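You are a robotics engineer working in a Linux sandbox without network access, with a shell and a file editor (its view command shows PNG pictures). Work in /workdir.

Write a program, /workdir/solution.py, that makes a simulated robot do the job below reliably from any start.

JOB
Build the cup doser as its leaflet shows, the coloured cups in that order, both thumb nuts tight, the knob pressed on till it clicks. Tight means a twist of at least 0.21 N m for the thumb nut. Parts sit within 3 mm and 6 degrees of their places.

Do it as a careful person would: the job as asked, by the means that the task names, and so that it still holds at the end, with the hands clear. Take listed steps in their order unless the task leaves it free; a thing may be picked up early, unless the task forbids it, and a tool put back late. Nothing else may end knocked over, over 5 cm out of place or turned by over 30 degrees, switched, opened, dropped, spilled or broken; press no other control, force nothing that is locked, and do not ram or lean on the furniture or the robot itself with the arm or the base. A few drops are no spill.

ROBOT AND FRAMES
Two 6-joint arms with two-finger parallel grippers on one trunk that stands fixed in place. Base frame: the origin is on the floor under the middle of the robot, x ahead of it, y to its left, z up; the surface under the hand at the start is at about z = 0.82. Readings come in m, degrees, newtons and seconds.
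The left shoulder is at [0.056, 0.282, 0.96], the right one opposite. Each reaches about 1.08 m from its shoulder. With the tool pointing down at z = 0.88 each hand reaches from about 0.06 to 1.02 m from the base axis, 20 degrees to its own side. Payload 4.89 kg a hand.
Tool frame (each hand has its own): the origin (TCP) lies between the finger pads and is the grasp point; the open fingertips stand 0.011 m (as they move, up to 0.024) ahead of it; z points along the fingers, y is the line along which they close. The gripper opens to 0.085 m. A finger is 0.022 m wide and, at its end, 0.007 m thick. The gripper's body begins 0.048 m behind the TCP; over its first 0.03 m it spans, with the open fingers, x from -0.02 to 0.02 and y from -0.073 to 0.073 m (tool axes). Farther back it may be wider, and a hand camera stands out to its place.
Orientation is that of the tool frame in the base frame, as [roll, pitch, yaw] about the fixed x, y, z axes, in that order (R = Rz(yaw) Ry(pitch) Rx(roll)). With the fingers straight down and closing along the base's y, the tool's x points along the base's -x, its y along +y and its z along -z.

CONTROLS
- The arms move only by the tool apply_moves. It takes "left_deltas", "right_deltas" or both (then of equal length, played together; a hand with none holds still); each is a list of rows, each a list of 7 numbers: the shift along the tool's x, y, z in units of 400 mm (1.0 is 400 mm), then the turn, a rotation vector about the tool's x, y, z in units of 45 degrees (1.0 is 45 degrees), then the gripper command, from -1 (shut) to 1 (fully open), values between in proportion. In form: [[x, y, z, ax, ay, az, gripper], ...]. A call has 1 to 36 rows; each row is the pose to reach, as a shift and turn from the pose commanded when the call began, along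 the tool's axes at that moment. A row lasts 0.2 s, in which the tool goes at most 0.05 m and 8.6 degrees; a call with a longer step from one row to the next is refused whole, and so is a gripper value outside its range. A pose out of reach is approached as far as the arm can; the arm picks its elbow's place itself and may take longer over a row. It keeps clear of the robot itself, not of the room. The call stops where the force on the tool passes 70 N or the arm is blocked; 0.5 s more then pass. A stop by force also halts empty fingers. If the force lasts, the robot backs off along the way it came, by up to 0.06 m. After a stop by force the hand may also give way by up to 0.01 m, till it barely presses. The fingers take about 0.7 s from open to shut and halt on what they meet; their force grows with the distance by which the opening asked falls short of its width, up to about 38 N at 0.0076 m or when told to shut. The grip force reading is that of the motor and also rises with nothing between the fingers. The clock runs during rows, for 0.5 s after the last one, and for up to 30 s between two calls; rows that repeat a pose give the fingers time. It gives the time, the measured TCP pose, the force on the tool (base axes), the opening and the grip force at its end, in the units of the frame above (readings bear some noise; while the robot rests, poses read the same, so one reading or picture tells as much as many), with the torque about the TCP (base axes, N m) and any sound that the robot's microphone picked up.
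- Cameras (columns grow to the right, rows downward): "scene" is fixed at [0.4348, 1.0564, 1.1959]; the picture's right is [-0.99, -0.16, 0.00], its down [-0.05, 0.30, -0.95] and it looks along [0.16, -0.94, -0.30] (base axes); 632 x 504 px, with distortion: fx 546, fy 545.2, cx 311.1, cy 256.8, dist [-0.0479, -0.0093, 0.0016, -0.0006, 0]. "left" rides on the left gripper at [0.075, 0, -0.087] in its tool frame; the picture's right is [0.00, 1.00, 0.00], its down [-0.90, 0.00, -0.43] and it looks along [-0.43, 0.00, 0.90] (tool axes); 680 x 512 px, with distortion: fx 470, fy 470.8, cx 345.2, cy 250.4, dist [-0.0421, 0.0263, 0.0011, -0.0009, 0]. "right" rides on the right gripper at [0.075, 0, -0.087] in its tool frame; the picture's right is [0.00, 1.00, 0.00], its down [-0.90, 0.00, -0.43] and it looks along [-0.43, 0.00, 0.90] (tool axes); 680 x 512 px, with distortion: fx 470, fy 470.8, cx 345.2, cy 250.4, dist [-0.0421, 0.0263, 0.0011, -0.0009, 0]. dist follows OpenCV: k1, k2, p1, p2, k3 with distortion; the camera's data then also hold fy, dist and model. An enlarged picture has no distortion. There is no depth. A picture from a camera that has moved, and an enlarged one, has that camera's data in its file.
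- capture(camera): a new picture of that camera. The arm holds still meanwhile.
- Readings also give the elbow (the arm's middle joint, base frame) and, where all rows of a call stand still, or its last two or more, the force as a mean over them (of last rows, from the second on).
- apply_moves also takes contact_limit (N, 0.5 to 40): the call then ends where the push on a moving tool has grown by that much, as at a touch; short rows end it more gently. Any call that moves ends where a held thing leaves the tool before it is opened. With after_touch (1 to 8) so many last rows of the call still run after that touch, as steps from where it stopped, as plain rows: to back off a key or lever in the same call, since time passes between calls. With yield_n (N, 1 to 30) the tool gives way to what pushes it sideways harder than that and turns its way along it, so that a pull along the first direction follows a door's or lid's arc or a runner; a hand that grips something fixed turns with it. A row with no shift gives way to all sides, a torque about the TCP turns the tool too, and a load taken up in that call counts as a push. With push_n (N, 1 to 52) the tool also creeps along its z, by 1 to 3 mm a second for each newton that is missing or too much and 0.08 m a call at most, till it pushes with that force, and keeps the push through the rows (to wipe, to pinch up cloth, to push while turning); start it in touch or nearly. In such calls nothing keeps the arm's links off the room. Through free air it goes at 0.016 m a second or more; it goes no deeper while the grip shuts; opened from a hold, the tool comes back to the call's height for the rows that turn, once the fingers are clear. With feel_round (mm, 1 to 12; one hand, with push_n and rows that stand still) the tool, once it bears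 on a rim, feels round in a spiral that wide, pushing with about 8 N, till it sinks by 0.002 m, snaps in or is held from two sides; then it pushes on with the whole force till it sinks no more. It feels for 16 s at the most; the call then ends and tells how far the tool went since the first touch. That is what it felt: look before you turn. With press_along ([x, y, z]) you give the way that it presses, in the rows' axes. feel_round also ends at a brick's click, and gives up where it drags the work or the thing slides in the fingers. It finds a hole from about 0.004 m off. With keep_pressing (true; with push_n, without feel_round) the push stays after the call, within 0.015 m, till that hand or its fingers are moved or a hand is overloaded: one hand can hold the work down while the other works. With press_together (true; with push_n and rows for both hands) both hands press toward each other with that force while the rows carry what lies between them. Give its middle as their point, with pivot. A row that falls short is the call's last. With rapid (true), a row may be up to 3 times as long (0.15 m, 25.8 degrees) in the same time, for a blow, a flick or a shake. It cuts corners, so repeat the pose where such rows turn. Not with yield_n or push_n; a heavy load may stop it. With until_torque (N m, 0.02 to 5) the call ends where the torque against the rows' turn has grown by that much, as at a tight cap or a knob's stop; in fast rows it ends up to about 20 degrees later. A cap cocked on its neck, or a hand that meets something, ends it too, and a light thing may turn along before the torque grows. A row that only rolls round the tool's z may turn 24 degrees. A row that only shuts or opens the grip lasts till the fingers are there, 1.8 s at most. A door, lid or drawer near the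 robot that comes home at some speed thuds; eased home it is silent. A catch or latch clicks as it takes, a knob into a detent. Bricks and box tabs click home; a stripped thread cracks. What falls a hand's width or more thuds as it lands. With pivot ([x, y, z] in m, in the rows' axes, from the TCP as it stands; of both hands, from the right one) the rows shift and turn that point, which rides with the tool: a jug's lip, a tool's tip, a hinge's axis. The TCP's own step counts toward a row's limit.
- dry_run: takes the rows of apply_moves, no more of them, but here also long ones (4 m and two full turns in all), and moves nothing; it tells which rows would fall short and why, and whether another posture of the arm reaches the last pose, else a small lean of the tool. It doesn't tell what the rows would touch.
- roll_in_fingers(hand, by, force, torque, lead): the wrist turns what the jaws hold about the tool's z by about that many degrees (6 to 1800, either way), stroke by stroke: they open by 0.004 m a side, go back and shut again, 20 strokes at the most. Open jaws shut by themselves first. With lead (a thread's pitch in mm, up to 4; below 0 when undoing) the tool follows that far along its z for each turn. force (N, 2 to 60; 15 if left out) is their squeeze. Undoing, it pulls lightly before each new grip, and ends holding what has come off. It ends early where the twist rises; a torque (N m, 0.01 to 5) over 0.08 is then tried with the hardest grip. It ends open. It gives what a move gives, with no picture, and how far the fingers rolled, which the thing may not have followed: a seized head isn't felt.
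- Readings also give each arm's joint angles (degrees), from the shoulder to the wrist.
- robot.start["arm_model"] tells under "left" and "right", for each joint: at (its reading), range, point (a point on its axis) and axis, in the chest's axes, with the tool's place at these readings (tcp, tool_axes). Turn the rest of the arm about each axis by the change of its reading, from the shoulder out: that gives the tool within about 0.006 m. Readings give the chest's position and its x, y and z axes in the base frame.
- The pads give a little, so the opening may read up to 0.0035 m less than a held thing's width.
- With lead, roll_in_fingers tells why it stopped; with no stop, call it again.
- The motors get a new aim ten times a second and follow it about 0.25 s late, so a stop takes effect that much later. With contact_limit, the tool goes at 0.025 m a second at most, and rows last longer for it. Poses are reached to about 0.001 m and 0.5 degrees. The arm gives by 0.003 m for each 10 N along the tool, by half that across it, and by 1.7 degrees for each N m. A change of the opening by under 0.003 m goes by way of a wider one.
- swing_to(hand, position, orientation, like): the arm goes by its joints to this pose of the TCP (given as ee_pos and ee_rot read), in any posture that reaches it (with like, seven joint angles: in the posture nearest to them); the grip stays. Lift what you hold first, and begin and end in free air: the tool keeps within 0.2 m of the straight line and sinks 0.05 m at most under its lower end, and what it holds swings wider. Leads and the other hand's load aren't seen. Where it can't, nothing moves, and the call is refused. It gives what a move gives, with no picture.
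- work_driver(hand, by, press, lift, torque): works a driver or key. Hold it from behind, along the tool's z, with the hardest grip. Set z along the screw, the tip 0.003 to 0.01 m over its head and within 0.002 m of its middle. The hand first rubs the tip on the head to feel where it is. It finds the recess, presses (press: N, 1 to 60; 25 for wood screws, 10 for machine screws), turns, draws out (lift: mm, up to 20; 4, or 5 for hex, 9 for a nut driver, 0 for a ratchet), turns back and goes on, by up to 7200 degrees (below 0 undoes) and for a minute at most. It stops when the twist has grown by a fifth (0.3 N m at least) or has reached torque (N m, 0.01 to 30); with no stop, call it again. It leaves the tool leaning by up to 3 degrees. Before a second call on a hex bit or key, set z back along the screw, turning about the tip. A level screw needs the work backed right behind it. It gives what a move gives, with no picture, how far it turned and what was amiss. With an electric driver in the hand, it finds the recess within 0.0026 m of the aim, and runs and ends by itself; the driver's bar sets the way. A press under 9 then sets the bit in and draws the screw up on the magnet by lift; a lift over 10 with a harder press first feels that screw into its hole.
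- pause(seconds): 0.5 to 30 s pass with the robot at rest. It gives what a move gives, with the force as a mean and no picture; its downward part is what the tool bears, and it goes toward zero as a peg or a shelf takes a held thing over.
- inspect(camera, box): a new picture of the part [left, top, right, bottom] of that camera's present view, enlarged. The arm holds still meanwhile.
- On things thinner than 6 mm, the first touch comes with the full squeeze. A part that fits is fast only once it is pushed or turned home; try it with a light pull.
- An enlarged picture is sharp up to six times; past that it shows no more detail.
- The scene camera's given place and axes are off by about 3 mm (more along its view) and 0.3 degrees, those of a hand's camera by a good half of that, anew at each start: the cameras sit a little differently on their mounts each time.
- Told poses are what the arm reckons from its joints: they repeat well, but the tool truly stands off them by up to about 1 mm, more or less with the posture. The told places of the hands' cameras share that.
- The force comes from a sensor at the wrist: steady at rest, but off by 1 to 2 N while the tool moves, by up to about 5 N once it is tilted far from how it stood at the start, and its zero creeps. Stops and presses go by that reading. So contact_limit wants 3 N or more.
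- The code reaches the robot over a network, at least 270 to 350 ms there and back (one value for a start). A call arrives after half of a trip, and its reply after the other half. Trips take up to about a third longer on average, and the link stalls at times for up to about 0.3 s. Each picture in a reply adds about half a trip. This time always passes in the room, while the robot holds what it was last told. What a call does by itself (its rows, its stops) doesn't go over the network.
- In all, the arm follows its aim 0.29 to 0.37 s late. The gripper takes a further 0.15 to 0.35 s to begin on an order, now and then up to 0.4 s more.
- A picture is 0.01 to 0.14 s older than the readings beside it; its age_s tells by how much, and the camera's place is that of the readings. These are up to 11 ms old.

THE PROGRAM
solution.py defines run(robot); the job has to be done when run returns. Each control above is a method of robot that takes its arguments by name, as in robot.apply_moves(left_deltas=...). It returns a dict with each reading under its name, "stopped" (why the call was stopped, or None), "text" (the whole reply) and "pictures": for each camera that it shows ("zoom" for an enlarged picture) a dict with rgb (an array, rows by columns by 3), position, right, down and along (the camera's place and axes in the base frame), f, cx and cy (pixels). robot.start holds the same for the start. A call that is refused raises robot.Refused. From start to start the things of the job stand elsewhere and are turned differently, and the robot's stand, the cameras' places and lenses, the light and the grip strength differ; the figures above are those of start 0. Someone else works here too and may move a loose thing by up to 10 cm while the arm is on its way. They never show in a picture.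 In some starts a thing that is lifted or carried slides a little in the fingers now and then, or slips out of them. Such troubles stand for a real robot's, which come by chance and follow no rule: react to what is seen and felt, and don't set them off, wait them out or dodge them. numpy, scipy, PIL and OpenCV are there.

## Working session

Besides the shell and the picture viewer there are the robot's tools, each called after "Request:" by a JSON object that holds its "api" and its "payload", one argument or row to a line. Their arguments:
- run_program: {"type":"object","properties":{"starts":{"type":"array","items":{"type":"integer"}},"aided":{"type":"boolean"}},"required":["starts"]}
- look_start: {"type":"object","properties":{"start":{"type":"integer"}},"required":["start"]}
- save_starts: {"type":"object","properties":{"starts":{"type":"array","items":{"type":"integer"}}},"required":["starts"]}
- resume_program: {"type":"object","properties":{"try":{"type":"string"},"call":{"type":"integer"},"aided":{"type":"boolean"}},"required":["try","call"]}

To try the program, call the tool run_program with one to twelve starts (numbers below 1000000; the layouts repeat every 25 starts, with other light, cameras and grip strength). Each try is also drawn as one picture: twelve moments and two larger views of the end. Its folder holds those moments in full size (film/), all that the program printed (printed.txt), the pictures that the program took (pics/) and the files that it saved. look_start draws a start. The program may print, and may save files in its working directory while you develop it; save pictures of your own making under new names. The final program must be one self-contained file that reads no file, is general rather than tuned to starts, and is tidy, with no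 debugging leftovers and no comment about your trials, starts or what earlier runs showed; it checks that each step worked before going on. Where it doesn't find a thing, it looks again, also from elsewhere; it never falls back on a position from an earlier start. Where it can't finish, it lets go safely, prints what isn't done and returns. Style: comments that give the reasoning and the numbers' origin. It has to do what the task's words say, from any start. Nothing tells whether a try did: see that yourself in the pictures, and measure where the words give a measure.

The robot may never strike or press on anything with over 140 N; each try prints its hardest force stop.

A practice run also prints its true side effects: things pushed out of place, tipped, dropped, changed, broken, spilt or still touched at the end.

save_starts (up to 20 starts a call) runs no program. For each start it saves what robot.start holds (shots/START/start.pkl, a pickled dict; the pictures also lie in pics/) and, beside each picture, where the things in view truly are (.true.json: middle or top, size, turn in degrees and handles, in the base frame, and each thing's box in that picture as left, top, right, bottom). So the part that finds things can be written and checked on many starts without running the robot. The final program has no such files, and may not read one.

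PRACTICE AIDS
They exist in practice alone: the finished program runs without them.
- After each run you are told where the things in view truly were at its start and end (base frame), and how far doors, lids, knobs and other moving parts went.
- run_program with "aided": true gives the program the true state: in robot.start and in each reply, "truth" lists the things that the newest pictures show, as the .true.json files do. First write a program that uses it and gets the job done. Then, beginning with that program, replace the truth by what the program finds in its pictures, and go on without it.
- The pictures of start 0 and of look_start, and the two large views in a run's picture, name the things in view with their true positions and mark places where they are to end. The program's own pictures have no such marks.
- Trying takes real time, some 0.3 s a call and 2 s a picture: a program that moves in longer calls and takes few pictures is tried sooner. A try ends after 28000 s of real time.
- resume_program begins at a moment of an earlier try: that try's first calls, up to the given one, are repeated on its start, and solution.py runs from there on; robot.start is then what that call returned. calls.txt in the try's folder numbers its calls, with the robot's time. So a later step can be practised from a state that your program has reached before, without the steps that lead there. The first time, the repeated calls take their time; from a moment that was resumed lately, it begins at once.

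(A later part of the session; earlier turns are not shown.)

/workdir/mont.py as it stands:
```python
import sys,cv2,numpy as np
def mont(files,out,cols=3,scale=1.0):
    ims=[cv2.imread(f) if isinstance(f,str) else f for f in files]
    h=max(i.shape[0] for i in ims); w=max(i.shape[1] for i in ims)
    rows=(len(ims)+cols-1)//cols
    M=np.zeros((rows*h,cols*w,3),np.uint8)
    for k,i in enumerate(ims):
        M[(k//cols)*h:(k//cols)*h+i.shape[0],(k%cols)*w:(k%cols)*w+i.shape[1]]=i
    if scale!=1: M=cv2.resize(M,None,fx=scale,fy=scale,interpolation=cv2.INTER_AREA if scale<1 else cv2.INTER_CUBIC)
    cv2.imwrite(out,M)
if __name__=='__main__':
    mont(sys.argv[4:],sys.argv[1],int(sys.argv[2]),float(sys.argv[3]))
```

Request:
{"api": "run_program", "payload": {
  "starts": [201,202,205,206,208,211,213,214,215,217,219,222],
  "aided": true
}}

```text
start 201: the program ran to its end; ended at 690 s after 257 calls; force stops 0; side effects: none; picture: runs/034_start201/film.png
truly, at the start (base frame, m): brass collar middle [0.909, 0.322, 0.829], turned 131.0 degrees; cup wheel middle [0.796, 0.415, 0.845], turned -90.0 degrees; green dose cup middle [0.646, -0.173, 0.85], turned 79.0 degrees; yellow dose cup middle [0.788, -0.115, 0.85], turned -54.0 degrees; red dose cup middle [0.88, -0.254, 0.84], turned -121.0 degrees; green dose cup middle [0.763, -0.265, 0.834], turned 2.0 degrees; yellow dose cup middle [0.824, -0.22, 0.85], turned 12.0 degrees; red dose cup middle [0.899, -0.151, 0.84], turned -43.0 degrees; blue bridge middle [0.846, 0.19, 0.846], turned -90.0 degrees; feed throat middle [0.922, -0.033, 0.852], turned -127.0 degrees; black spacer middle [0.688, 0.355, 0.855], turned -140.0 degrees; black spacer middle [0.666, 0.504, 0.855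], turned -92.0 degrees; thumb nut middle [0.763, 0.03, 0.838], turned 129.0 degrees; thumb nut middle [0.908, 0.059, 0.828], turned 128.0 degrees; spindle knob middle [0.73, 0.678, 0.833], turned -40.0 degrees; doser base middle [0.72, 0.19, 0.875], turned -90.0 degrees
truly, at the end (base frame, m): cup wheel middle [0.72, 0.19, 0.879], turned -90.0 degrees; green dose cup middle [0.72, 0.238, 0.866], turned 131.0 degrees; yellow dose cup middle [0.679, 0.214, 0.866], turned -38.0 degrees; red dose cup middle [0.679, 0.166, 0.866], turned -107.0 degrees; green dose cup middle [0.763, -0.265, 0.834], turned 2.0 degrees; yellow dose cup middle [0.824, -0.22, 0.85], turned 12.0 degrees; red dose cup middle [0.762, 0.213, 0.866], turned -41.0 degrees; blue bridge middle [0.846, 0.19, 0.846], turned -90.0 degrees; feed throat middle [0.922, -0.033, 0.852], turned -127.0 degrees; black spacer middle [0.688, 0.355, 0.855], turned -140.0 degrees; black spacer middle [0.666, 0.504, 0.855], turned -92.0 degrees; thumb nut middle [0.763, 0.03, 0.838], turned 129.0 degrees; thumb nut middle [0.908, 0.059, 0.828], turned 128.0 degrees; spindle knob middle [0.73, 0.678, 0.833], turned -40.0 degrees
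truly, parts that move: reset button slides from 0 (shut) to 4 (open) mm: -0 at the start, -0 to -0 on the way, -0 at the end; gauge plunger slides from 0 (shut) to 45 (open) mm: -0 at the start, -0 to -0 on the way, -0 at the end
[167] Trying again: the green cup has moved
[175] Trying again: the green cup has moved
[183] Trying again: the green cup has moved
[191] Trying again: the green cup has moved
[199] Trying again: the green cup has moved
[207] Trying again: the green cup has moved
[215] Trying again: the green cup has moved
[223] Trying again: the green cup has moved
[231] Trying again: the green cup has moved
[239] Trying again: the green cup has moved
[247] Trying again: the green cup has moved
[255] Trying again: the green cup has moved
[255] Stopped: the green cup could not be put in ['green cup', 'yellow cup', 'spacer', 'spacer', 'bridge', 'thumb nut', 'thumb nut', 'knob', 'feed throat']

start 202: the program ran to its end; ended at 1832 s after 600 calls; force stops 0; side effects: none; picture: runs/034_start202/film.png
truly, at the start (base frame, m): brass collar middle [0.633, 0.53, 0.835], turned 27.0 degrees; cup wheel middle [0.669, 0.352, 0.845], turned 9.0 degrees; green dose cup middle [0.772, -0.292, 0.85], turned 16.0 degrees; yellow dose cup middle [0.802, 0.073, 0.84], turned 6.0 degrees; red dose cup middle [0.583, -0.149, 0.85], turned -167.0 degrees; green dose cup middle [0.814, 0.001, 0.84], turned -168.0 degrees; yellow dose cup middle [0.798, -0.065, 0.84], turned 6.0 degrees; red dose cup middle [0.596, -0.33, 0.85], turned 46.0 degrees; blue bridge middle [0.746, 0.09, 0.846], turned -90.0 degrees; feed throat middle [0.746, -0.366, 0.852], turned -89.0 degrees; black spacer middle [0.679, 0.5, 0.855], turned -70.0 degrees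; black spacer middle [0.585, 0.499, 0.855], turned -103.0 degrees; thumb nut middle [0.589, -0.09, 0.838], turned -163.0 degrees; thumb nut middle [0.68, -0.237, 0.838], turned 58.0 degrees; spindle knob middle [0.807, 0.313, 0.831], turned -34.0 degrees; doser base middle [0.62, 0.09, 0.875], turned -90.0 degrees
truly, at the end (base frame, m): cup wheel middle [0.618, 0.09, 0.879], turned 31.0 degrees; green dose cup middle [0.62, 0.042, 0.866], turned 49.0 degrees; yellow dose cup middle [0.576, 0.112, 0.866], turned 15.0 degrees; red dose cup middle [0.659, 0.115, 0.866], turned -149.0 degrees; green dose cup middle [0.617, 0.138, 0.866], turned 161.0 degrees; yellow dose cup middle [0.66, 0.067, 0.866], turned 7.0 degrees; red dose cup middle [0.577, 0.066, 0.866], turned 45.0 degrees; blue bridge middle [0.618, 0.089, 0.901], turned -90.0 degrees; feed throat middle [0.619, 0.042, 0.921], turned -58.0 degrees; black spacer middle [0.62, -0.015, 0.871], turned 179.0 degrees; black spacer middle [0.617, 0.195, 0.871], turned -106.0 degrees; thumb nut middle [0.617, 0.195, 0.913], turned 149.0 degrees; thumb nut middle [0.62, -0.015, 0.913], turned 48.0 degrees; spindle knob middle [0.618, 0.09, 0.917], turned -43.0 degrees
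truly, parts that move: reset button slides from 0 (shut) to 4 (open) mm: -0 at the start, -0 to -0 on the way, -0 at the end; gauge plunger slides from 0 (shut) to 45 (open) mm: -0 at the start, -0 to -0 on the way, -0 at the end; outfeed guard slides from 0 (shut) to 380 (open) mm: 0 at the start, 0 to 0 on the way, 0 at the end
[57] Trying again: the collar slipped out of the fingers
[114] Trying again: the wheel slipped out of the fingers
[128] Trying again: the fingers did not close on the red cup as they should
[287] Trying again: the spacer slipped out of the fingers
[325] Trying again: the spacer slipped out of the fingers
[381] Trying again: the bridge slipped out of the fingers
[455] Trying again: the thumb nut slipped out of the fingers
[529] Trying again: the knob slipped out of the fingers
[569] Trying again: the feed throat slipped out of the fingers
[599] Done.

start 205: the program ran to its end; ended at 1297 s after 501 calls; force stops 0; side effects: cd nut1 on the floor; picture: runs/034_start205/film.png
truly, at the start (base frame, m): brass collar middle [0.637, 0.381, 0.839], turned -72.0 degrees; cup wheel middle [0.746, 0.315, 0.845], turned -90.0 degrees; green dose cup middle [0.642, -0.339, 0.85], turned -131.0 degrees; yellow dose cup middle [0.787, -0.262, 0.85], turned 125.0 degrees; red dose cup middle [0.864, 0.172, 0.84], turned 77.0 degrees; green dose cup middle [0.714, -0.161, 0.85], turned -133.0 degrees; yellow dose cup middle [0.729, -0.24, 0.85], turned 53.0 degrees; red dose cup middle [0.87, -0.047, 0.84], turned -12.0 degrees; blue bridge middle [0.796, 0.09, 0.846], turned -90.0 degrees; feed throat middle [0.878, -0.168, 0.852], turned -71.0 degrees; black spacer middle [0.849, 0.329, 0.846], turned 163.0 degrees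; black spacer middle [0.846, 0.407, 0.846], turned -151.0 degrees; thumb nut middle [0.66, -0.168, 0.838], turned 104.0 degrees; thumb nut middle [0.761, -0.09, 0.838], turned -81.0 degrees; spindle knob middle [0.604, 0.289, 0.841], turned -149.0 degrees; gauge plunger middle [0.9, -0.45, 1.096], slid to -0.0 (shut 0.0, open 0.045)
truly, at the end (base frame, m): cup wheel middle [0.67, 0.09, 0.879], turned -91.0 degrees; green dose cup middle [0.669, 0.042, 0.866], turned -169.0 degrees; yellow dose cup middle [0.711, 0.065, 0.866], turned 127.0 degrees; red dose cup middle [0.712, 0.113, 0.866], turned 49.0 degrees; green dose cup middle [0.671, 0.138, 0.866], turned -174.0 degrees; yellow dose cup middle [0.629, 0.115, 0.866], turned 52.0 degrees; red dose cup middle [0.628, 0.067, 0.866], turned -9.0 degrees; blue bridge middle [0.669, 0.089, 0.901], turned -90.0 degrees; black spacer middle [0.67, 0.195, 0.871], turned 158.0 degrees; thumb nut middle [0.66, -0.168, 0.838], turned 104.0 degrees; thumb nut middle [0.162, 0.39, 0.008], turned -138.0 degrees
truly, parts that move: gauge plunger slides from 0 (shut) to 45 (open) mm: -0 at the start, -0 to -0 on the way, -0 at the end; reset button slides from 0 (shut) to 4 (open) mm: -0 at the start, -0 to -0 on the way, -0 at the end; emergency stop button slides from 0 (shut) to 8 (open) mm: 0 at the start, 0 to 0 on the way, 0 at the end; cycle button slides from 0 (shut) to 4 (open) mm: -0 at the start, -0 to -0 on the way, -0 at the end
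[97] Trying again: the red cup slipped out of the fingers
[266] Trying again: the spacer slipped out of the fingers
[327] Trying again: the thumb nut slipped out of the fingers
[500] Stopped: the thumb nut is not to be found ['thumb nut', 'thumb nut', 'knob', 'feed throat']

start 206: the program ran to its end; ended at 908 s after 352 calls; force stops 0; side effects: cd cup4 on the floor; picture: runs/034_start206/film.png
truly, at the start (base frame, m): brass collar middle [0.9, 0.428, 0.829], turned 24.0 degrees; cup wheel middle [0.796, 0.315, 0.845], turned -90.0 degrees; green dose cup middle [0.765, -0.078, 0.85], turned 136.0 degrees; yellow dose cup middle [0.676, -0.209, 0.85], turned -9.0 degrees; red dose cup middle [0.751, -0.359, 0.84], turned 135.0 degrees; green dose cup middle [0.854, -0.101, 0.85], turned 95.0 degrees; yellow dose cup middle [0.906, 0.002, 0.84], turned -42.0 degrees; red dose cup middle [0.849, -0.185, 0.85], turned -87.0 degrees; blue bridge middle [0.846, 0.09, 0.846], turned -90.0 degrees; feed throat middle [0.781, -0.249, 0.862], turned 6.0 degrees; black spacer middle [0.757, 0.418, 0.855], turned 135.0 degrees; black spacer middle [0.7, 0.471, 0.855], turned 179.0 degrees; thumb nut middle [0.898, -0.149, 0.828], turned 107.0 degrees; thumb nut middle [0.875, -0.271, 0.838], turned 120.0 degrees; spindle knob middle [0.829, 0.509, 0.841], turned -174.0 degrees; doser base middle [0.72, 0.09, 0.875], turned -90.0 degrees
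truly, at the end (base frame, m): cup wheel middle [0.72, 0.089, 0.879], turned -90.0 degrees; green dose cup middle [0.72, 0.137, 0.866], turned 85.0 degrees; yellow dose cup middle [0.676, -0.209, 0.85], turned -9.0 degrees; red dose cup middle [0.751, -0.359, 0.84], turned 135.0 degrees; green dose cup middle [0.854, -0.101, 0.85], turned 95.0 degrees; red dose cup middle [0.762, 0.113, 0.866], turned -88.0 degrees; blue bridge middle [0.846, 0.09, 0.846], turned -90.0 degrees; feed throat middle [0.781, -0.249, 0.862], turned 6.0 degrees; black spacer middle [0.757, 0.418, 0.855], turned 135.0 degrees; black spacer middle [0.7, 0.471, 0.855], turned 179.0 degrees; thumb nut middle [0.898, -0.149, 0.828], turned 107.0 degrees; thumb nut middle [0.875, -0.271, 0.838], turned 120.0 degrees; spindle knob middle [0.829, 0.509, 0.841], turned -174.0 degrees
truly, parts that move: reset button slides from 0 (shut) to 4 (open) mm: -0 at the start, -0 to -0 on the way, -0 at the end; gauge plunger slides from 0 (shut) to 45 (open) mm: -0 at the start, -0 to -0 on the way, -0 at the end; emergency stop button slides from 0 (shut) to 8 (open) mm: 0 at the start, 0 to 0 on the way, 0 at the end; cycle button slides from 0 (shut) to 4 (open) mm: -0 at the start, -0 to -0 on the way, -0 at the end; dose dial turns from 0 (shut) to 90 (open) degrees: 0 at the start, 0 to 0 on the way, 0 at the end
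[53] Trying again: the collar slipped out of the fingers
[72] Trying again: the collar slipped out of the fingers
[156] Trying again: the green cup slipped out of the fingers
[178] Trying again: the yellow cup slipped out of the fingers
[351] Stopped: the yellow cup is not to be found ['yellow cup', 'red cup', 'green cup', 'yellow cup', 'spacer', 'spacer', 'bridge', 'thumb nut', 'thumb nut', 'knob', 'feed throat']

start 208: the program ran to its end; ended at 1976 s after 671 calls; force stops 0; side effects: none; picture: runs/034_start208/film.png
truly, at the start (base frame, m): brass collar middle [0.684, 0.482, 0.834], turned 12.0 degrees; cup wheel middle [0.746, 0.265, 0.845], turned -90.0 degrees; green dose cup middle [0.853, -0.113, 0.84], turned 176.0 degrees; yellow dose cup middle [0.713, -0.216, 0.85], turned -13.0 degrees; red dose cup middle [0.598, -0.409, 0.84], turned 117.0 degrees; green dose cup middle [0.772, -0.258, 0.85], turned 113.0 degrees; yellow dose cup middle [0.742, -0.426, 0.84], turned -161.0 degrees; red dose cup middle [0.854, -0.046, 0.84], turned 30.0 degrees; blue bridge middle [0.796, 0.04, 0.846], turned -90.0 degrees; feed throat middle [0.635, -0.173, 0.862], turned 146.0 degrees; black spacer middle [0.809, 0.437, 0.855], turned -34.0 degrees; black spacer middle [0.815, 0.504, 0.83], turned 174.0 degrees; thumb nut middle [0.598, -0.292, 0.838], turned -38.0 degrees; thumb nut middle [0.869, -0.168, 0.828], turned -11.0 degrees; spindle knob middle [0.856, 0.34, 0.831], turned -46.0 degrees; doser base middle [0.67, 0.04, 0.875], turned -90.0 degrees
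truly, at the end (base frame, m): cup wheel middle [0.67, 0.04, 0.879], turned -89.0 degrees; green dose cup middle [0.67, 0.088, 0.866], turned 138.0 degrees; yellow dose cup middle [0.628, 0.064, 0.866], turned -51.0 degrees; red dose cup middle [0.629, 0.015, 0.866], turned 111.0 degrees; green dose cup middle [0.67, -0.009, 0.866], turned 76.0 degrees; yellow dose cup middle [0.712, 0.016, 0.866], turned -144.0 degrees; red dose cup middle [0.711, 0.064, 0.866], turned 35.0 degrees; blue bridge middle [0.669, 0.039, 0.901], turned -90.0 degrees; feed throat middle [0.668, -0.009, 0.921], turned -45.0 degrees; black spacer middle [0.671, 0.144, 0.871], turned -40.0 degrees; black spacer middle [0.67, -0.065, 0.871], turned 72.0 degrees; thumb nut middle [0.67, -0.065, 0.913], turned -130.0 degrees; thumb nut middle [0.67, 0.145, 0.913], turned -53.0 degrees; spindle knob middle [0.67, 0.04, 0.917], turned 108.0 degrees
truly, parts that move: reset button slides from 0 (shut) to 4 (open) mm: -0 at the start, -0 to -0 on the way, -0 at the end; outfeed guard slides from 0 (shut) to 380 (open) mm: 0 at the start, 0 to 0 on the way, 0 at the end; gauge plunger slides from 0 (shut) to 45 (open) mm: -0 at the start, -0 to -0 on the way, -0 at the end; cycle button slides from 0 (shut) to 4 (open) mm: -0 at the start, -0 to -0 on the way, -0 at the end
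[57] Trying again: the collar slipped out of the fingers
[157] Trying again: the yellow cup slipped out of the fingers
[251] Trying again: the yellow cup slipped out of the fingers
[315] Trying again: the spacer slipped out of the fingers
[371] Trying again: the bridge slipped out of the fingers
[503] Trying again: the thumb nut slipped out of the fingers
[577] Trying again: the knob slipped out of the fingers
[633] Trying again: the feed throat slipped out of the fingers
[670] Done.

start 211: the program ran to its end; ended at 1613 s after 587 calls; force stops 0; side effects: cd throat on the floor; cd nut0 on the floor; picture: runs/034_start211/film.png
truly, at the start (base frame, m): brass collar middle [0.814, 0.478, 0.835], turned -148.0 degrees; cup wheel middle [0.746, 0.265, 0.845], turned -90.0 degrees; green dose cup middle [0.86, -0.327, 0.834], turned 83.0 degrees; yellow dose cup middle [0.801, -0.413, 0.84], turned -128.0 degrees; red dose cup middle [0.784, -0.272, 0.85], turned -93.0 degrees; green dose cup middle [0.86, -0.006, 0.84], turned 166.0 degrees; yellow dose cup middle [0.806, -0.145, 0.85], turned 102.0 degrees; red dose cup middle [0.729, -0.148, 0.85], turned 88.0 degrees; blue bridge middle [0.796, 0.04, 0.846], turned -90.0 degrees; feed throat middle [0.64, -0.131, 0.862], turned -178.0 degrees; black spacer middle [0.728, 0.495, 0.846], turned -32.0 degrees; black spacer middle [0.64, 0.46, 0.855], turned 163.0 degrees; thumb nut middle [0.606, -0.283, 0.838], turned -164.0 degrees; thumb nut middle [0.724, -0.426, 0.828], turned 90.0 degrees; spindle knob middle [0.697, 0.419, 0.841], turned 38.0 degrees; doser base middle [0.67, 0.04, 0.875], turned -90.0 degrees
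truly, at the end (base frame, m): cup wheel middle [0.67, 0.041, 0.879], turned -90.0 degrees; green dose cup middle [0.67, -0.007, 0.866], turned 86.0 degrees; yellow dose cup middle [0.711, 0.017, 0.866], turned -151.0 degrees; red dose cup middle [0.628, 0.017, 0.866], turned -82.0 degrees; green dose cup middle [0.67, 0.089, 0.866], turned 121.0 degrees; yellow dose cup middle [0.628, 0.066, 0.866], turned 107.0 degrees; red dose cup middle [0.711, 0.065, 0.866], turned 90.0 degrees; blue bridge middle [0.67, 0.039, 0.901], turned -90.0 degrees; feed throat middle [0.794, -0.227, 0.021], turned 94.0 degrees; black spacer middle [0.67, -0.065, 0.871], turned -63.0 degrees; black spacer middle [0.67, 0.145, 0.871], turned 165.0 degrees; thumb nut middle [0.107, -0.357, 0.008], turned -56.0 degrees; thumb nut middle [0.724, -0.426, 0.828], turned 90.0 degrees; spindle knob middle [0.697, 0.419, 0.841], turned 38.0 degrees
truly, parts that move: reset button slides from 0 (shut) to 4 (open) mm: -0 at the start, -0 to -0 on the way, -0 at the end; gauge plunger slides from 0 (shut) to 45 (open) mm: -0 at the start, -0 to -0 on the way, -0 at the end; cycle button slides from 0 (shut) to 4 (open) mm: -0 at the start, -0 to -0 on the way, -0 at the end; dose dial turns from 0 (shut) to 90 (open) degrees: 0 at the start, 0 to 0 on the way, 0 at the end; emergency stop button slides from 0 (shut) to 8 (open) mm: 0 at the start, 0 to 0 on the way, 0 at the end
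[57] Trying again: the collar slipped out of the fingers
[112] Trying again: the wheel slipped out of the fingers
[283] Trying again: the yellow cup slipped out of the fingers
[343] Trying again: the spacer slipped out of the fingers
[381] Trying again: the spacer slipped out of the fingers
[440] Trying again: the thumb nut slipped out of the fingers
[586] Stopped: the thumb nut is not to be found ['thumb nut', 'thumb nut', 'knob', 'feed throat']

start 213: the program ran to its end; ended at 2391 s after 785 calls; force stops 0; side effects: cd knob on the floor; picture: runs/034_start213/film.png
truly, at the start (base frame, m): brass collar middle [0.789, 0.517, 0.834], turned -1.0 degrees; cup wheel middle [0.696, 0.415, 0.845], turned -90.0 degrees; green dose cup middle [0.653, 0.013, 0.85], turned -115.0 degrees; yellow dose cup middle [0.687, -0.229, 0.85], turned 136.0 degrees; red dose cup middle [0.591, -0.078, 0.85], turned 171.0 degrees; green dose cup middle [0.663, -0.082, 0.85], turned 142.0 degrees; yellow dose cup middle [0.557, -0.221, 0.85], turned -67.0 degrees; red dose cup middle [0.8, 0.041, 0.84], turned -79.0 degrees; blue bridge middle [0.746, 0.19, 0.846], turned -90.0 degrees; feed throat middle [0.758, -0.205, 0.862], turned -19.0 degrees; black spacer middle [0.609, 0.586, 0.855], turned -121.0 degrees; black spacer middle [0.82, 0.354, 0.846], turned -8.0 degrees; thumb nut middle [0.597, -0.136, 0.838], turned 73.0 degrees; thumb nut middle [0.784, -0.078, 0.833], turned 101.0 degrees; spindle knob middle [0.554, 0.404, 0.841], turned 55.0 degrees; doser base middle [0.62, 0.19, 0.875], turned -90.0 degrees
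truly, at the end (base frame, m): cup wheel middle [0.62, 0.19, 0.879], turned -90.0 degrees; yellow dose cup middle [0.661, 0.165, 0.866], turned 133.0 degrees; yellow dose cup middle [0.578, 0.213, 0.866], turned -50.0 degrees; blue bridge middle [0.62, 0.189, 0.901], turned -91.0 degrees; black spacer middle [0.62, 0.294, 0.871], turned -124.0 degrees; thumb nut middle [0.62, 0.295, 0.913], turned 83.0 degrees; spindle knob middle [0.421, 0.624, 0.011], turned 85.0 degrees; check scale tare button middle [0.549, -0.635, 0.839], slid to -0.0 (shut 0.0, open 0.002)
truly, parts that move: reset button slides from 0 (shut) to 4 (open) mm: -0 at the start, -0 to -0 on the way, -0 at the end; gauge plunger slides from 0 (shut) to 45 (open) mm: -0 at the start, -0 to -0 on the way, -0 at the end; cycle button slides from 0 (shut) to 4 (open) mm: -0 at the start, -0 to -0 on the way, -0 at the end; check scale tare button slides from 0 (shut) to 2 (open) mm: -0 at the start, -0 to -0 on the way, -0 at the end
[128] Trying again: the yellow cup has moved
[248] Trying again: the spacer slipped out of the fingers
[307] Trying again: the spacer slipped out of the fingers
[366] Trying again: the thumb nut slipped out of the fingers
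[476] Trying again: the thumb nut slipped out of the fingers
[495] Trying again: the thumb nut slipped out of the fingers
[616] Trying again: the knob slipped out of the fingers
[784] Stopped: the knob is not to be found ['knob', 'feed throat']

start 214: the program ran to its end; ended at 1671 s after 531 calls; force stops 0; side effects: none; picture: runs/034_start214/film.png
truly, at the start (base frame, m): brass collar middle [0.599, 0.473, 0.839], turned -101.0 degrees; cup wheel middle [0.797, 0.431, 0.845], turned 162.0 degrees; green dose cup middle [0.617, -0.131, 0.85], turned 162.0 degrees; yellow dose cup middle [0.734, -0.123, 0.85], turned 122.0 degrees; red dose cup middle [0.619, -0.257, 0.84], turned -141.0 degrees; green dose cup middle [0.732, -0.185, 0.85], turned 42.0 degrees; yellow dose cup middle [0.844, -0.146, 0.84], turned 170.0 degrees; red dose cup middle [0.753, -0.253, 0.84], turned -63.0 degrees; blue bridge middle [0.796, 0.19, 0.846], turned -90.0 degrees; feed throat middle [0.838, -0.225, 0.852], turned 32.0 degrees; black spacer middle [0.661, 0.548, 0.855], turned -105.0 degrees; black spacer middle [0.793, 0.656, 0.83], turned -177.0 degrees; thumb nut middle [0.684, -0.264, 0.828], turned 98.0 degrees; thumb nut middle [0.64, 0.017, 0.838], turned -32.0 degrees; spindle knob middle [0.682, 0.588, 0.841], turned 85.0 degrees; doser base middle [0.67, 0.19, 0.875], turned -90.0 degrees
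truly, at the end (base frame, m): cup wheel middle [0.67, 0.19, 0.879], turned 149.0 degrees; green dose cup middle [0.671, 0.237, 0.866], turned 134.0 degrees; yellow dose cup middle [0.629, 0.215, 0.866], turned 119.0 degrees; red dose cup middle [0.628, 0.167, 0.866], turned -143.0 degrees; green dose cup middle [0.669, 0.142, 0.866], turned -1.0 degrees; yellow dose cup middle [0.712, 0.166, 0.866], turned 124.0 degrees; red dose cup middle [0.712, 0.214, 0.866], turned -80.0 degrees; blue bridge middle [0.67, 0.189, 0.901], turned -90.0 degrees; feed throat middle [0.671, 0.14, 0.921], turned 75.0 degrees; black spacer middle [0.67, 0.294, 0.871], turned -104.0 degrees; black spacer middle [0.67, 0.085, 0.871], turned -20.0 degrees; thumb nut middle [0.67, 0.085, 0.913], turned -11.0 degrees; thumb nut middle [0.67, 0.295, 0.913], turned -67.0 degrees; spindle knob middle [0.67, 0.19, 0.917], turned 79.0 degrees
truly, parts that move: reset button slides from 0 (shut) to 4 (open) mm: -0 at the start, -0 to -0 on the way, -0 at the end; outfeed guard slides from 0 (shut) to 380 (open) mm: 0 at the start, 0 to 0 on the way, 0 at the end; gauge plunger slides from 0 (shut) to 45 (open) mm: -0 at the start, -0 to -0 on the way, -0 at the end; check scale tare button slides from 0 (shut) to 2 (open) mm: -0 at the start, -0 to -0 on the way, -0 at the end
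[55] Trying again: the collar slipped out of the fingers
[257] Trying again: the spacer slipped out of the fingers
[276] Trying again: no free way for the left hand
[336] Trying again: the thumb nut slipped out of the fingers
[460] Trying again: the knob slipped out of the fingers
[499] Trying again: the feed throat slipped out of the fingers
[530] Done.

start 215: the program ran to its end; ended at 1803 s after 622 calls; force stops 0; side effects: none; picture: runs/034_start215/film.png
truly, at the start (base frame, m): brass collar middle [0.632, 0.426, 0.839], turned -61.0 degrees; cup wheel middle [0.746, 0.315, 0.845], turned -90.0 degrees; green dose cup middle [0.615, -0.321, 0.85], turned -33.0 degrees; yellow dose cup middle [0.877, -0.086, 0.84], turned 7.0 degrees; red dose cup middle [0.838, -0.203, 0.84], turned -54.0 degrees; green dose cup middle [0.598, -0.144, 0.85], turned 3.0 degrees; yellow dose cup middle [0.733, -0.375, 0.84], turned -56.0 degrees; red dose cup middle [0.781, -0.223, 0.85], turned 155.0 degrees; blue bridge middle [0.796, 0.09, 0.846], turned -90.0 degrees; feed throat middle [0.712, -0.152, 0.862], turned 133.0 degrees; black spacer middle [0.863, 0.498, 0.846], turned 121.0 degrees; black spacer middle [0.71, 0.545, 0.846], turned -134.0 degrees; thumb nut middle [0.841, -0.063, 0.834], turned -87.0 degrees; thumb nut middle [0.614, -0.265, 0.838], turned -95.0 degrees; spindle knob middle [0.87, 0.416, 0.831], turned -45.0 degrees; gauge plunger middle [0.9, -0.45, 1.096], slid to -0.0 (shut 0.0, open 0.045)
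truly, at the end (base frame, m): cup wheel middle [0.669, 0.09, 0.879], turned -89.0 degrees; green dose cup middle [0.668, 0.043, 0.866], turned -77.0 degrees; yellow dose cup middle [0.627, 0.114, 0.866], turned 10.0 degrees; red dose cup middle [0.709, 0.115, 0.866], turned -51.0 degrees; green dose cup middle [0.667, 0.139, 0.866], turned -36.0 degrees; yellow dose cup middle [0.71, 0.067, 0.866], turned -48.0 degrees; red dose cup middle [0.627, 0.067, 0.866], turned 150.0 degrees; blue bridge middle [0.668, 0.089, 0.901], turned -90.0 degrees; feed throat middle [0.669, 0.041, 0.921], turned 157.0 degrees; black spacer middle [0.668, -0.015, 0.871], turned 118.0 degrees; black spacer middle [0.668, 0.195, 0.871], turned -130.0 degrees; thumb nut middle [0.669, 0.195, 0.913], turned 5.0 degrees; thumb nut middle [0.669, -0.015, 0.913], turned -117.0 degrees; spindle knob middle [0.669, 0.09, 0.917], turned 160.0 degrees
truly, parts that move: gauge plunger slides from 0 (shut) to 45 (open) mm: -0 at the start, -0 to -0 on the way, -0 at the end; reset button slides from 0 (shut) to 4 (open) mm: -0 at the start, -0 to -0 on the way, -0 at the end; cycle button slides from 0 (shut) to 4 (open) mm: -0 at the start, -0 to -0 on the way, -0 at the end; emergency stop button slides from 0 (shut) to 8 (open) mm: 0 at the start, 0 to 0 on the way, 0 at the end; outfeed guard slides from 0 (shut) to 380 (open) mm: 0 at the start, 0 to 0 on the way, 0 at the end
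[77] Trying again: the wheel slipped out of the fingers
[153] Trying again: the fingers did not close on the yellow cup as they should
[313] Trying again: the bridge slipped out of the fingers
[337] Trying again: the bridge is not seen in the fingers
[355] Trying again: the bridge is not seen in the fingers
[621] Done.

start 217: the program ran to its end; ended at 1176 s after 444 calls; force stops 0; side effects: none; picture: runs/034_start217/film.png
truly, at the start (base frame, m): brass collar middle [0.856, 0.309, 0.829], turned -8.0 degrees; cup wheel middle [0.744, 0.388, 0.845], turned 175.0 degrees; green dose cup middle [0.729, -0.243, 0.85], turned -74.0 degrees; yellow dose cup middle [0.824, -0.317, 0.85], turned -176.0 degrees; red dose cup middle [0.721, -0.119, 0.85], turned -100.0 degrees; green dose cup middle [0.634, -0.069, 0.85], turned -175.0 degrees; yellow dose cup middle [0.871, -0.126, 0.834], turned 81.0 degrees; red dose cup middle [0.629, -0.258, 0.85], turned -12.0 degrees; blue bridge middle [0.796, 0.09, 0.846], turned -90.0 degrees; feed throat middle [0.71, -0.335, 0.862], turned 106.0 degrees; black spacer middle [0.599, 0.481, 0.855], turned -174.0 degrees; black spacer middle [0.609, 0.392, 0.855], turned 49.0 degrees; thumb nut middle [0.643, -0.369, 0.828], turned 119.0 degrees; thumb nut middle [0.847, -0.268, 0.828], turned -18.0 degrees; spindle knob middle [0.848, 0.161, 0.831], turned 29.0 degrees; gauge plunger middle [0.9, -0.45, 1.096], slid to -0.0 (shut 0.0, open 0.045)
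truly, at the end (base frame, m): cup wheel middle [0.67, 0.09, 0.879], turned 150.0 degrees; yellow dose cup middle [0.711, 0.067, 0.866], turned 180.0 degrees; red dose cup middle [0.712, 0.114, 0.866], turned -100.0 degrees; yellow dose cup middle [0.629, 0.114, 0.866], turned -139.0 degrees; red dose cup middle [0.629, 0.066, 0.866], turned -12.0 degrees; blue bridge middle [0.669, 0.089, 0.901], turned -90.0 degrees; feed throat middle [0.71, -0.335, 0.862], turned 106.0 degrees; black spacer middle [0.67, 0.195, 0.871], turned 49.0 degrees; thumb nut middle [0.643, -0.369, 0.828], turned 119.0 degrees; thumb nut middle [0.76, 0.029, 0.846], turned 149.0 degrees; spindle knob middle [0.848, 0.161, 0.831], turned 29.0 degrees
truly, parts that move: gauge plunger slides from 0 (shut) to 45 (open) mm: -0 at the start, -0 to -0 on the way, -0 at the end; reset button slides from 0 (shut) to 4 (open) mm: -0 at the start, -0 to -0 on the way, -0 at the end; emergency stop button slides from 0 (shut) to 8 (open) mm: 0 at the start, 0 to 0 on the way, 0 at the end; outfeed guard slides from 0 (shut) to 380 (open) mm: 0 at the start, 0 to 0 on the way, 0 at the end; cycle button slides from 0 (shut) to 4 (open) mm: -0 at the start, -0 to -0 on the way, -0 at the end
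[77] Trying again: the wheel slipped out of the fingers
[294] Trying again: the spacer slipped out of the fingers
[334] Trying again: the bridge slipped out of the fingers
[388] Trying again: the thumb nut slipped out of the fingers
[442] Stopped: there is no room to grip the thumb nut ['thumb nut', 'thumb nut', 'knob', 'feed throat']

start 219: the program ran to its end; ended at 1702 s after 571 calls; force stops 0; side effects: none; picture: runs/034_start219/film.png
truly, at the start (base frame, m): brass collar middle [0.724, 0.473, 0.839], turned -150.0 degrees; cup wheel middle [0.746, 0.365, 0.845], turned -90.0 degrees; green dose cup middle [0.611, -0.035, 0.85], turned -63.0 degrees; yellow dose cup middle [0.762, -0.163, 0.85], turned -149.0 degrees; red dose cup middle [0.823, -0.037, 0.85], turned 18.0 degrees; green dose cup middle [0.758, -0.268, 0.85], turned 70.0 degrees; yellow dose cup middle [0.887, -0.08, 0.84], turned -55.0 degrees; red dose cup middle [0.848, -0.205, 0.834], turned -102.0 degrees; blue bridge middle [0.796, 0.14, 0.846], turned -90.0 degrees; feed throat middle [0.672, -0.303, 0.852], turned -10.0 degrees; black spacer middle [0.641, 0.562, 0.855], turned 56.0 degrees; black spacer middle [0.87, 0.281, 0.846], turned 102.0 degrees; thumb nut middle [0.627, -0.166, 0.838], turned 44.0 degrees; thumb nut middle [0.76, -0.02, 0.838], turned -88.0 degrees; spindle knob middle [0.634, 0.445, 0.841], turned 60.0 degrees; gauge plunger middle [0.9, -0.4, 1.096], slid to -0.0 (shut 0.0, open 0.045)
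truly, at the end (base frame, m): cup wheel middle [0.669, 0.139, 0.879], turned -91.0 degrees; green dose cup middle [0.671, 0.187, 0.866], turned -101.0 degrees; yellow dose cup middle [0.628, 0.164, 0.866], turned -145.0 degrees; red dose cup middle [0.711, 0.163, 0.866], turned 16.0 degrees; green dose cup middle [0.669, 0.092, 0.866], turned 24.0 degrees; yellow dose cup middle [0.71, 0.114, 0.866], turned -111.0 degrees; red dose cup middle [0.628, 0.116, 0.866], turned 97.0 degrees; blue bridge middle [0.669, 0.139, 0.901], turned -90.0 degrees; feed throat middle [0.67, 0.092, 0.921], turned 11.0 degrees; black spacer middle [0.67, 0.035, 0.871], turned 55.0 degrees; black spacer middle [0.67, 0.245, 0.871], turned 104.0 degrees; thumb nut middle [0.67, 0.035, 0.913], turned 12.0 degrees; thumb nut middle [0.67, 0.245, 0.913], turned -112.0 degrees; spindle knob middle [0.67, 0.14, 0.917], turned 99.0 degrees
truly, parts that move: gauge plunger slides from 0 (shut) to 45 (open) mm: -0 at the start, -0 to -0 on the way, -0 at the end; reset button slides from 0 (shut) to 4 (open) mm: -0 at the start, -0 to -0 on the way, -0 at the end
[277] Trying again: the bridge slipped out of the fingers
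[320] Trying again: the thumb nut slipped out of the fingers
[426] Trying again: the thumb nut slipped out of the fingers
[506] Trying again: the knob slipped out of the fingers
[570] Done.

start 222: the program ran to its end; ended at 1686 s after 545 calls; force stops 0; side effects: none; picture: runs/034_start222/film.png
truly, at the start (base frame, m): brass collar middle [0.797, 0.495, 0.829], turned -162.0 degrees; cup wheel middle [0.796, 0.265, 0.845], turned -90.0 degrees; green dose cup middle [0.943, -0.177, 0.84], turned -27.0 degrees; yellow dose cup middle [0.901, -0.167, 0.834], turned 84.0 degrees; red dose cup middle [0.923, -0.007, 0.84], turned -115.0 degrees; green dose cup middle [0.794, -0.191, 0.85], turned -45.0 degrees; yellow dose cup middle [0.899, -0.296, 0.84], turned 92.0 degrees; red dose cup middle [0.724, -0.214, 0.85], turned 30.0 degrees; blue bridge middle [0.846, 0.04, 0.846], turned -90.0 degrees; feed throat middle [0.83, -0.306, 0.865], turned -142.0 degrees; black spacer middle [0.914, 0.364, 0.846], turned -9.0 degrees; black spacer middle [0.711, 0.482, 0.846], turned -77.0 degrees; thumb nut middle [0.716, -0.418, 0.828], turned -16.0 degrees; thumb nut middle [0.769, -0.416, 0.828], turned -125.0 degrees; spindle knob middle [0.918, 0.308, 0.831], turned 105.0 degrees; doser base middle [0.72, 0.04, 0.875], turned -90.0 degrees
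truly, at the end (base frame, m): cup wheel middle [0.719, 0.04, 0.879], turned -90.0 degrees; green dose cup middle [0.719, -0.008, 0.866], turned 20.0 degrees; yellow dose cup middle [0.678, 0.063, 0.866], turned -69.0 degrees; red dose cup middle [0.761, 0.064, 0.866], turned -115.0 degrees; green dose cup middle [0.719, 0.088, 0.866], turned -86.0 degrees; yellow dose cup middle [0.761, 0.016, 0.866], turned 100.0 degrees; red dose cup middle [0.677, 0.017, 0.866], turned 63.0 degrees; blue bridge middle [0.72, 0.04, 0.901], turned -90.0 degrees; feed throat middle [0.72, -0.008, 0.921], turned -152.0 degrees; black spacer middle [0.72, 0.145, 0.871], turned -9.0 degrees; black spacer middle [0.72, -0.066, 0.871], turned -73.0 degrees; thumb nut middle [0.72, 0.145, 0.913], turned 49.0 degrees; thumb nut middle [0.72, -0.065, 0.913], turned 120.0 degrees; spindle knob middle [0.72, 0.04, 0.917], turned 69.0 degrees
truly, parts that move: reset button slides from 0 (shut) to 4 (open) mm: -0 at the start, -0 to -0 on the way, -0 at the end; gauge plunger slides from 0 (shut) to 45 (open) mm: -0 at the start, -0 to -0 on the way, -0 at the end; outfeed guard slides from 0 (shut) to 380 (open) mm: 0 at the start, 0 to 0 on the way, 0 at the end; emergency stop button slides from 0 (shut) to 8 (open) mm: 0 at the start, 0 to 0 on the way, 0 at the end; cycle button slides from 0 (shut) to 4 (open) mm: -0 at the start, -0 to -0 on the way, -0 at the end
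[138] Trying again: the yellow cup slipped out of the fingers
[177] Trying again: the red cup slipped out of the fingers
[248] Trying again: the fingers did not close on the yellow cup as they should
[348] Trying again: the bridge slipped out of the fingers
[472] Trying again: the knob slipped out of the fingers
[544] Done.
```

```bash
cd /workdir && sed -n '/^\[159\]/,/^\[183\]/p' runs/034_start201/log.txt | cut -c1-170 | head -30; grep -n "close green\|hover\|shift" runs/034_start201/log.txt | tail -12 | cut -c1-170; ls runs/034_start201/o16* runs/034_start201/o17*
```

```text
141:[212] close green cup score 0.60 lean 81 [ 0.7613 -0.2649  0.8356]
143:[215] hover share 0.30 [-1.1  0.1 -0.1]
145:[220] close green cup score 0.60 lean 82 [ 0.7612 -0.2648  0.8355]
147:[223] hover share 0.30 [-1.1  0.3 -0. ]
149:[228] close green cup score 0.62 lean 82 [ 0.7613 -0.2648  0.8357]
151:[231] hover share 0.32 [-1.2  1.  -0. ]
153:[236] close green cup score 0.60 lean 82 [ 0.7611 -0.2648  0.8359]
155:[239] hover share 0.31 [-1.   1.4 -0. ]
157:[244] close green cup score 0.59 lean 82 [ 0.761  -0.265   0.8358]
159:[247] hover share 0.31 [-0.9  0.3 -0. ]
161:[252] close green cup score 0.60 lean 82 [ 0.7613 -0.2649  0.8359]
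163:[255] hover share 0.31 [-1.2  1.4 -0. ]
runs/034_start201/o160.jpg
runs/034_start201/o164a.jpg
runs/034_start201/o164b.jpg
runs/034_start201/o167.jpg
runs/034_start201/o172a.jpg
runs/034_start201/o172b.jpg
runs/034_start201/o175.jpg
```

```bash
cd /workdir && grep -n "DROP\|TRUTH\|HEARD\|STOP\|throat\|shift" runs/034_start211/log.txt | cut -c1-200 | head -50
```

```text
25:[44] stock feed throat 0.80 [ 0.641 -0.131  0.864] 0
26:[44] stock feed throat 0.70 [ 0.641 -0.131  0.863] 1
27:[44] stock feed throat 0.40 [ 0.631 -0.133  0.866] 26
28:[44] stock feed throat 0.32 [ 0.618 -0.115  0.86 ] 90
29:[44] stock feed throat 0.12 [ 0.746 -0.407  0.859] 121
30:[44] stock feed throat 0.02 [ 0.63  -0.366  0.841] 69
31:[44] stock feed throat 0.01 [ 0.631 -0.271  0.841] 68
32:[44] stock feed throat 0.01 [0.804 0.451 0.853] 180
33:[44] stock feed throat 0.01 [ 0.793 -0.342  0.842] 71
50:[56] HEARD thud
51:[56] DROP collar 4 [137. 430. 120.]
52:[57] TRUTH {'name': 'brass collar', 'centre': [0.806, 0.49, 0.834], 'yaw': 179.0, 'tilt': 90, 'foot_top_z': [0.814, 0.855]}
57:[68] shift collar left tilt 70 cost 9.4 [-91. -19.  -0.] [-140.   70.    0.] to [0.641 0.338 0.832] lean 0
76:[111] HEARD thud
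77:[111] DROP wheel 5 [ 72. 211. 161.]
78:[112] TRUTH {'name': 'cup wheel', 'centre': [0.741, 0.249, 0.845], 'yaw': -90.0, 'tilt': 0, 'foot_top_z': [0.83, 0.861]}
141:[223] shift green cup right tilt 80 cost 6.1 [-168.   -2.   -0.] [-0. -3.  0.] to [ 0.724 -0.194  0.845] lean 83
147:[240] shift green cup right tilt 70 cost 7.7 [ -4. -12.  10.] [-80.  70.   0.] to [ 0.704 -0.194  0.832] lean 0
168:[283] STOP stopped in row 18 (right hand): the held thing left the tool; the commanded pose is now the measured one
194:[342] HEARD thud
195:[342] DROP spacer 10 [-10. 206. 140.]
196:[343] TRUTH {'name': 'black spacer', 'centre': [0.728, 0.495, 0.846], 'yaw': -32.0, 'tilt': 0, 'foot_top_z': [0.82, 0.871]}
197:[343] TRUTH {'name': 'black spacer', 'centre': [0.66, 0.243, 0.855], 'yaw': 167.0, 'tilt': 0, 'foot_top_z': [0.83, 0.881]}
218:[380] HEARD thud
219:[380] DROP spacer 10 [ 39. 284. 161.]
220:[381] TRUTH {'name': 'black spacer', 'centre': [0.709, 0.318, 0.855], 'yaw': -59.0, 'tilt': 0, 'foot_top_z': [0.83, 0.881]}
221:[381] TRUTH {'name': 'black spacer', 'centre': [0.67, 0.145, 0.871], 'yaw': 165.0, 'tilt': 0, 'foot_top_z': [0.846, 0.897]}
252:[439] HEARD thud, thud, thud, thud
253:[439] DROP thumb nut 10 [ -39. -167.  160.]
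254:[440] TRUTH {'name': 'thumb nut', 'centre': [0.107, -0.357, 0.008], 'yaw': -56.0, 'tilt': 0, 'foot_top_z': [0.0, 0.016]}
255:[440] TRUTH {'name': 'thumb nut', 'centre': [0.724, -0.426, 0.828], 'yaw': 90.0, 'tilt': 0, 'foot_top_z': [0.82, 0.836]}
257:[446] stock feed throat 0.31 [ 0.842 -0.138  0.868] 135
258:[446] stock feed throat 0.05 [ 0.633 -0.068  0.858] 108
259:[446] stock feed throat 0.01 [ 0.603 -0.355  0.846] 61
260:[446] stock feed throat 0.01 [ 0.781 -0.018  0.844] 58
261:[446] stock feed throat 0.01 [ 0.753 -0.327  0.86 ] 2
262:[446] stock feed throat 0.01 [ 0.78  -0.019  0.85 ] 41
263:[446] stock feed throat 0.00 [ 0.612 -0.12   0.847] 88
264:[446] stock feed throat 0.00 [ 0.78  -0.299  0.845] 58
265:[446] stock feed throat 0.00 [ 0.618 -0.404  0.843] 70
266:[446] stock feed throat 0.00 [ 0.607 -0.424  0.855] 177
278:[456] stock feed throat 0.05 [ 0.62  -0.343  0.862] 100
279:[456] stock feed throat 0.04 [ 0.625 -0.063  0.847] 91
280:[456] stock feed throat 0.03 [ 0.866 -0.102  0.864] 0
281:[456] stock feed throat 0.01 [ 0.778 -0.059  0.858] 114
282:[456] stock feed throat 0.01 [ 0.77  -0.07   0.842] 70
283:[456] stock feed throat 0.01 [ 0.76  -0.324  0.865] 140
284:[456] stock feed throat 0.01 [ 0.758 -0.328  0.858] 140
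285:[456] stock feed throat 0.00 [ 0.609 -0.412  0.863] 178
286:[456] stock feed throat 0.00 [ 0.778 -0.356  0.85 ] 65
```

```bash
cd /workdir && R=runs/034_start201; python3 mont.py /tmp/m.png 3 0.65 $R/o164a.jpg $R/o164b.jpg $R/o167.jpg; sed -n 112,135p $R/log.txt | cut -c1-170; echo; sed -n 136,193p runs/034_start211/log.txt | cut -c1-190; sed -n 236,256p runs/034_start211/log.txt | cut -c1-190
```

```text
[157] wheel [-0.93 -0.39 18.45] askew -0.35 share 0.87
[157] check red cup share 0.81 [ 0.9  0.  -0.3] lean 1.5
[160] wheel [-0.59 -0.18 18.46] askew -0.41 share 0.88
[160] check red cup share 0.91 [ 0.8 -0.1 -0. ] lean 0.3
[160] ===== green cup t=391 cpu=95
[164] close green cup score 0.59 lean 82 [ 0.7609 -0.2646  0.8361]
[164] plan right tilt -20 cost 8.1 [-93.  62.   0.] [ 20. -20.   0.]
[167] hover share 0.30 [-0.8  1.1 -0.1]
[167] ## Trying again: the green cup has moved
[172] close green cup score 0.61 lean 82 [ 0.7612 -0.2648  0.8359]
[172] plan right tilt -20 cost 8.8 [-93.  62.   0.] [ 20. -20.   0.]
[175] hover share 0.28 [-0.9  0.4 -0. ]
[175] ## Trying again: the green cup has moved
[180] close green cup score 0.61 lean 82 [ 0.7614 -0.2649  0.8358]
[180] plan right tilt -20 cost 9.5 [-93.  62.  -0.] [ 20. -20.   0.]
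[183] hover share 0.26 [-1.2  0.2 -0. ]
[183] ## Trying again: the green cup has moved
[188] close green cup score 0.61 lean 81 [ 0.7612 -0.2649  0.836 ]
[188] plan right tilt -20 cost 10.2 [-93.  61.  -0.] [ 20. -20.   0.]
[191] hover share 0.30 [-1.1  1.3 -0. ]
[191] ## Trying again: the green cup has moved
[196] close green cup score 0.61 lean 82 [ 0.7613 -0.2649  0.8357]
[196] plan right tilt -20 cost 11.0 [-93.  62.  -0.] [ 20. -20.   0.]
[199] hover share 0.29 [-1.   0.2 -0. ]

[216] check red cup share 0.83 [ 0.3 -0.2 -0.5] lean 0.8
[219] wheel [ 0.12  0.5  18.05] askew 0.24 share 0.90
[219] check red cup share 0.90 [ 0.4 -0.6 -0.6] lean 0.3
[219] ===== green cup t=536 cpu=121
[223] close green cup score 0.84 lean 82 [ 0.8612 -0.3264  0.8361]
[223] shift green cup right tilt 80 cost 6.1 [-168.   -2.   -0.] [-0. -3.  0.] to [ 0.724 -0.194  0.845] lean 83
[225] hover share 0.83 [-0.5 -0.  -0.3]
[228] grip gap 24.7 of 25.0 miss [-0.1  0.3  0.2] [0.  0.4 0.5] 37.7
[232] in hand share 0.90 [1.  0.3 2.5] [-0.  -2.4  0.2]
[234] down touch [ 0.3  0.  -2.9] [0.4 0.5 0.5]
[240] close green cup score 0.86 lean 83 [ 0.7033 -0.1936  0.8462]
[240] shift green cup right tilt 70 cost 7.7 [ -4. -12.  10.] [-80.  70.   0.] to [ 0.704 -0.194  0.832] lean 0
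[242] hover share 0.82 [ 0.2 -0.2 -0.1]
[245] grip gap 30.4 of 31.0 miss [-0.2 -0.5 -0.2] [ 0.7  0.2 -0.5] 37.7
[248] in hand share 0.83 [-0.  -0.5  0. ] [-0.  -1.1 -0.3]
[250] down touch [-0.1 -0.4  0.3] [-0.2  0.4 -1.2]
[256] close green cup score 0.83 lean 0 [ 0.7045 -0.1934  0.8524]
[256] plan right tilt 0 cost 4.2 [ 1. -0. -0.] [-40.  -0.   0.]
[258] hover share 0.81 [ 0.3 -0.2 -0.1]
[261] grip gap 30.8 of 31.0 miss [-0.   0.4  0.4] [-0.1  1.1  0.5] 37.9
[264] in hand share 0.70 [-0.  -0.3 -0.1] [ 0.2  0.7 -0.1]
[264] wheel [-0.26  0.33 18.34] askew 0.71 share 0.79
[268] lowered None [0.3 0.2 0.2] [-0.5 -0.1  5.4] 
[269] wheel [-0.14  0.   18.72] askew 0.64 share 0.80
[269] check green cup share 0.81 [ 0.3  0.1 -0.9] lean 0.5
[272] wheel [-0.08  0.25 18.35] askew 0.70 share 0.81
[272] check green cup share 0.84 [-0.   0.  -0.3] lean 0.4
[272] ===== yellow cup t=676 cpu=143
[276] close yellow cup score 0.87 lean 1 [ 0.802  -0.413   0.8426]
[276] plan right tilt 0 cost 4.3 [ 2. -0. -1.] [ 1. -0.  0.]
[278] hover share 0.87 [-0.   0.1 -0.1]
[281] grip gap 30.8 of 31.0 miss [-0.3  0.1  0.3] [-0.6  0.9  1. ] 37.7
[283] STOP stopped in row 18 (right hand): the held thing left the tool; the commanded pose is now the measured one
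[283] ## Trying again: the yellow cup slipped out of the fingers
[288] wheel [-0.23  0.13 18.3 ] askew 0.66 share 0.80
[294] stock yellow cup 0.86 [ 0.744 -0.131  0.853] 1
[294] stock yellow cup 0.00 [0.718 0.012 0.863] 86
[298] close yellow cup score 0.91 lean 1 [ 0.7442 -0.1307  0.8525]
[298] plan right tilt 0 cost 5.0 [ 3. -1. -0.] [ 1. -0.  0.]
[300] hover share 0.87 [-0.   0.   0.1]
[303] grip gap 30.4 of 31.0 miss [-0.1 -0.1 -0.2] [0.  0.9 0.6] 37.6
[306] in hand share 0.80 [0.1 0.4 0.4] [-0.   1.2  0. ]
[306] wheel [-0.05  0.51 18.15] askew 0.66 share 0.83
[310] lowered None [0.3 0.4 0.2] [-0.2  0.4  3.6] 
[311] wheel [ 0.    0.55 18.4 ] askew 0.61 share 0.80
[311] check yellow cup share 0.81 [ 0.2  0.1 -0.4] lean 0.6
[314] wheel [-0.16  0.76 18.43] askew 2.47 share 0.81
[314] check yellow cup share 0.88 [0.1 0.  0. ] lean 0.8
[318] wheel [-0.13  0.66 18.55] askew 2.49 share 0.79
[318] turn back 2.5 yellow cup [ 8. -0.  0.]
[321] hover share 0.93 [ 0.5  0.5 -0.1]
[324] grip gap 30.4 of 31.0 miss [-0.1  0.2 -0.2] [ 0.6 -0.4  0.7] 38.0
[331] wheel [ 0.09  0.78 18.47] askew -0.09 share 0.82
[331] ===== spacer t=861 cpu=201
[335] close spacer score 0.85 lean 0 [0.6411 0.4602 0.8582]
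[335] plan left tilt 0 cost 2.5 [-1. -0.  0.] [-0. -0. -0.]
[337] hover share 0.86 [0.1 0.1 0. ]
[340] grip gap 20.1 of 20.0 miss [ 0.5 -0.5  0. ] [ 0.6 -0.4  0.2] 38.6
[407] check spacer share 0.80 [0.5 0.3 0.6] lean 0.0
[407] ===== bridge t=1052 cpu=229
[411] close bridge score 0.87 lean 0 [0.797  0.0398 0.8484]
[411] plan left tilt 0 cost 3.4 [90.  0. -0.] [90.  0. -0.]
[413] hover share 0.85 [-0.4  0.4  0.2]
[416] grip gap 42.2 of 42.0 miss [0.1 0.1 0.1] [0.2 0.2 3.3] 37.5
[419] in hand share 0.90 [ 0.1 -1.   0.3] [-0.  -0.1 -0.1]
[419] base [ 0.18 -0.03 -0.01] 0.47 37
[423] lowered None [ 0.4 -0.2 -0. ] [ 0.  -0.3  2.6] 
[424] check bridge share 0.87 [0.4 0.  0.1] lean 0.3
[427] check bridge share 0.85 [ 0.5 -0.1  0.4] lean 0.2
[427] ===== thumb nut t=1096 cpu=230
[432] close thumb nut score 0.82 lean 1 [ 0.607  -0.2829  0.8401]
[432] plan right tilt 0 cost 3.6 [-3. -0. -1.] [-0. -0. -0.]
[434] hover share 0.82 [ 0.2 -0.2 -0.1]
[437] grip gap 30.0 of 29.4 miss [-0.1 -0.2  0.4] [0.3 1.6 0.8] 38.0
[439] HEARD thud, thud, thud, thud
[439] DROP thumb nut 10 [ -39. -167.  160.]
[440] TRUTH {'name': 'thumb nut', 'centre': [0.107, -0.357, 0.008], 'yaw': -56.0, 'tilt': 0, 'foot_top_z': [0.0, 0.016]}
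[440] TRUTH {'name': 'thumb nut', 'centre': [0.724, -0.426, 0.828], 'yaw': 90.0, 'tilt': 0, 'foot_top_z': [0.82, 0.836]}
[440] ## Trying again: the thumb nut slipped out of the fingers
```

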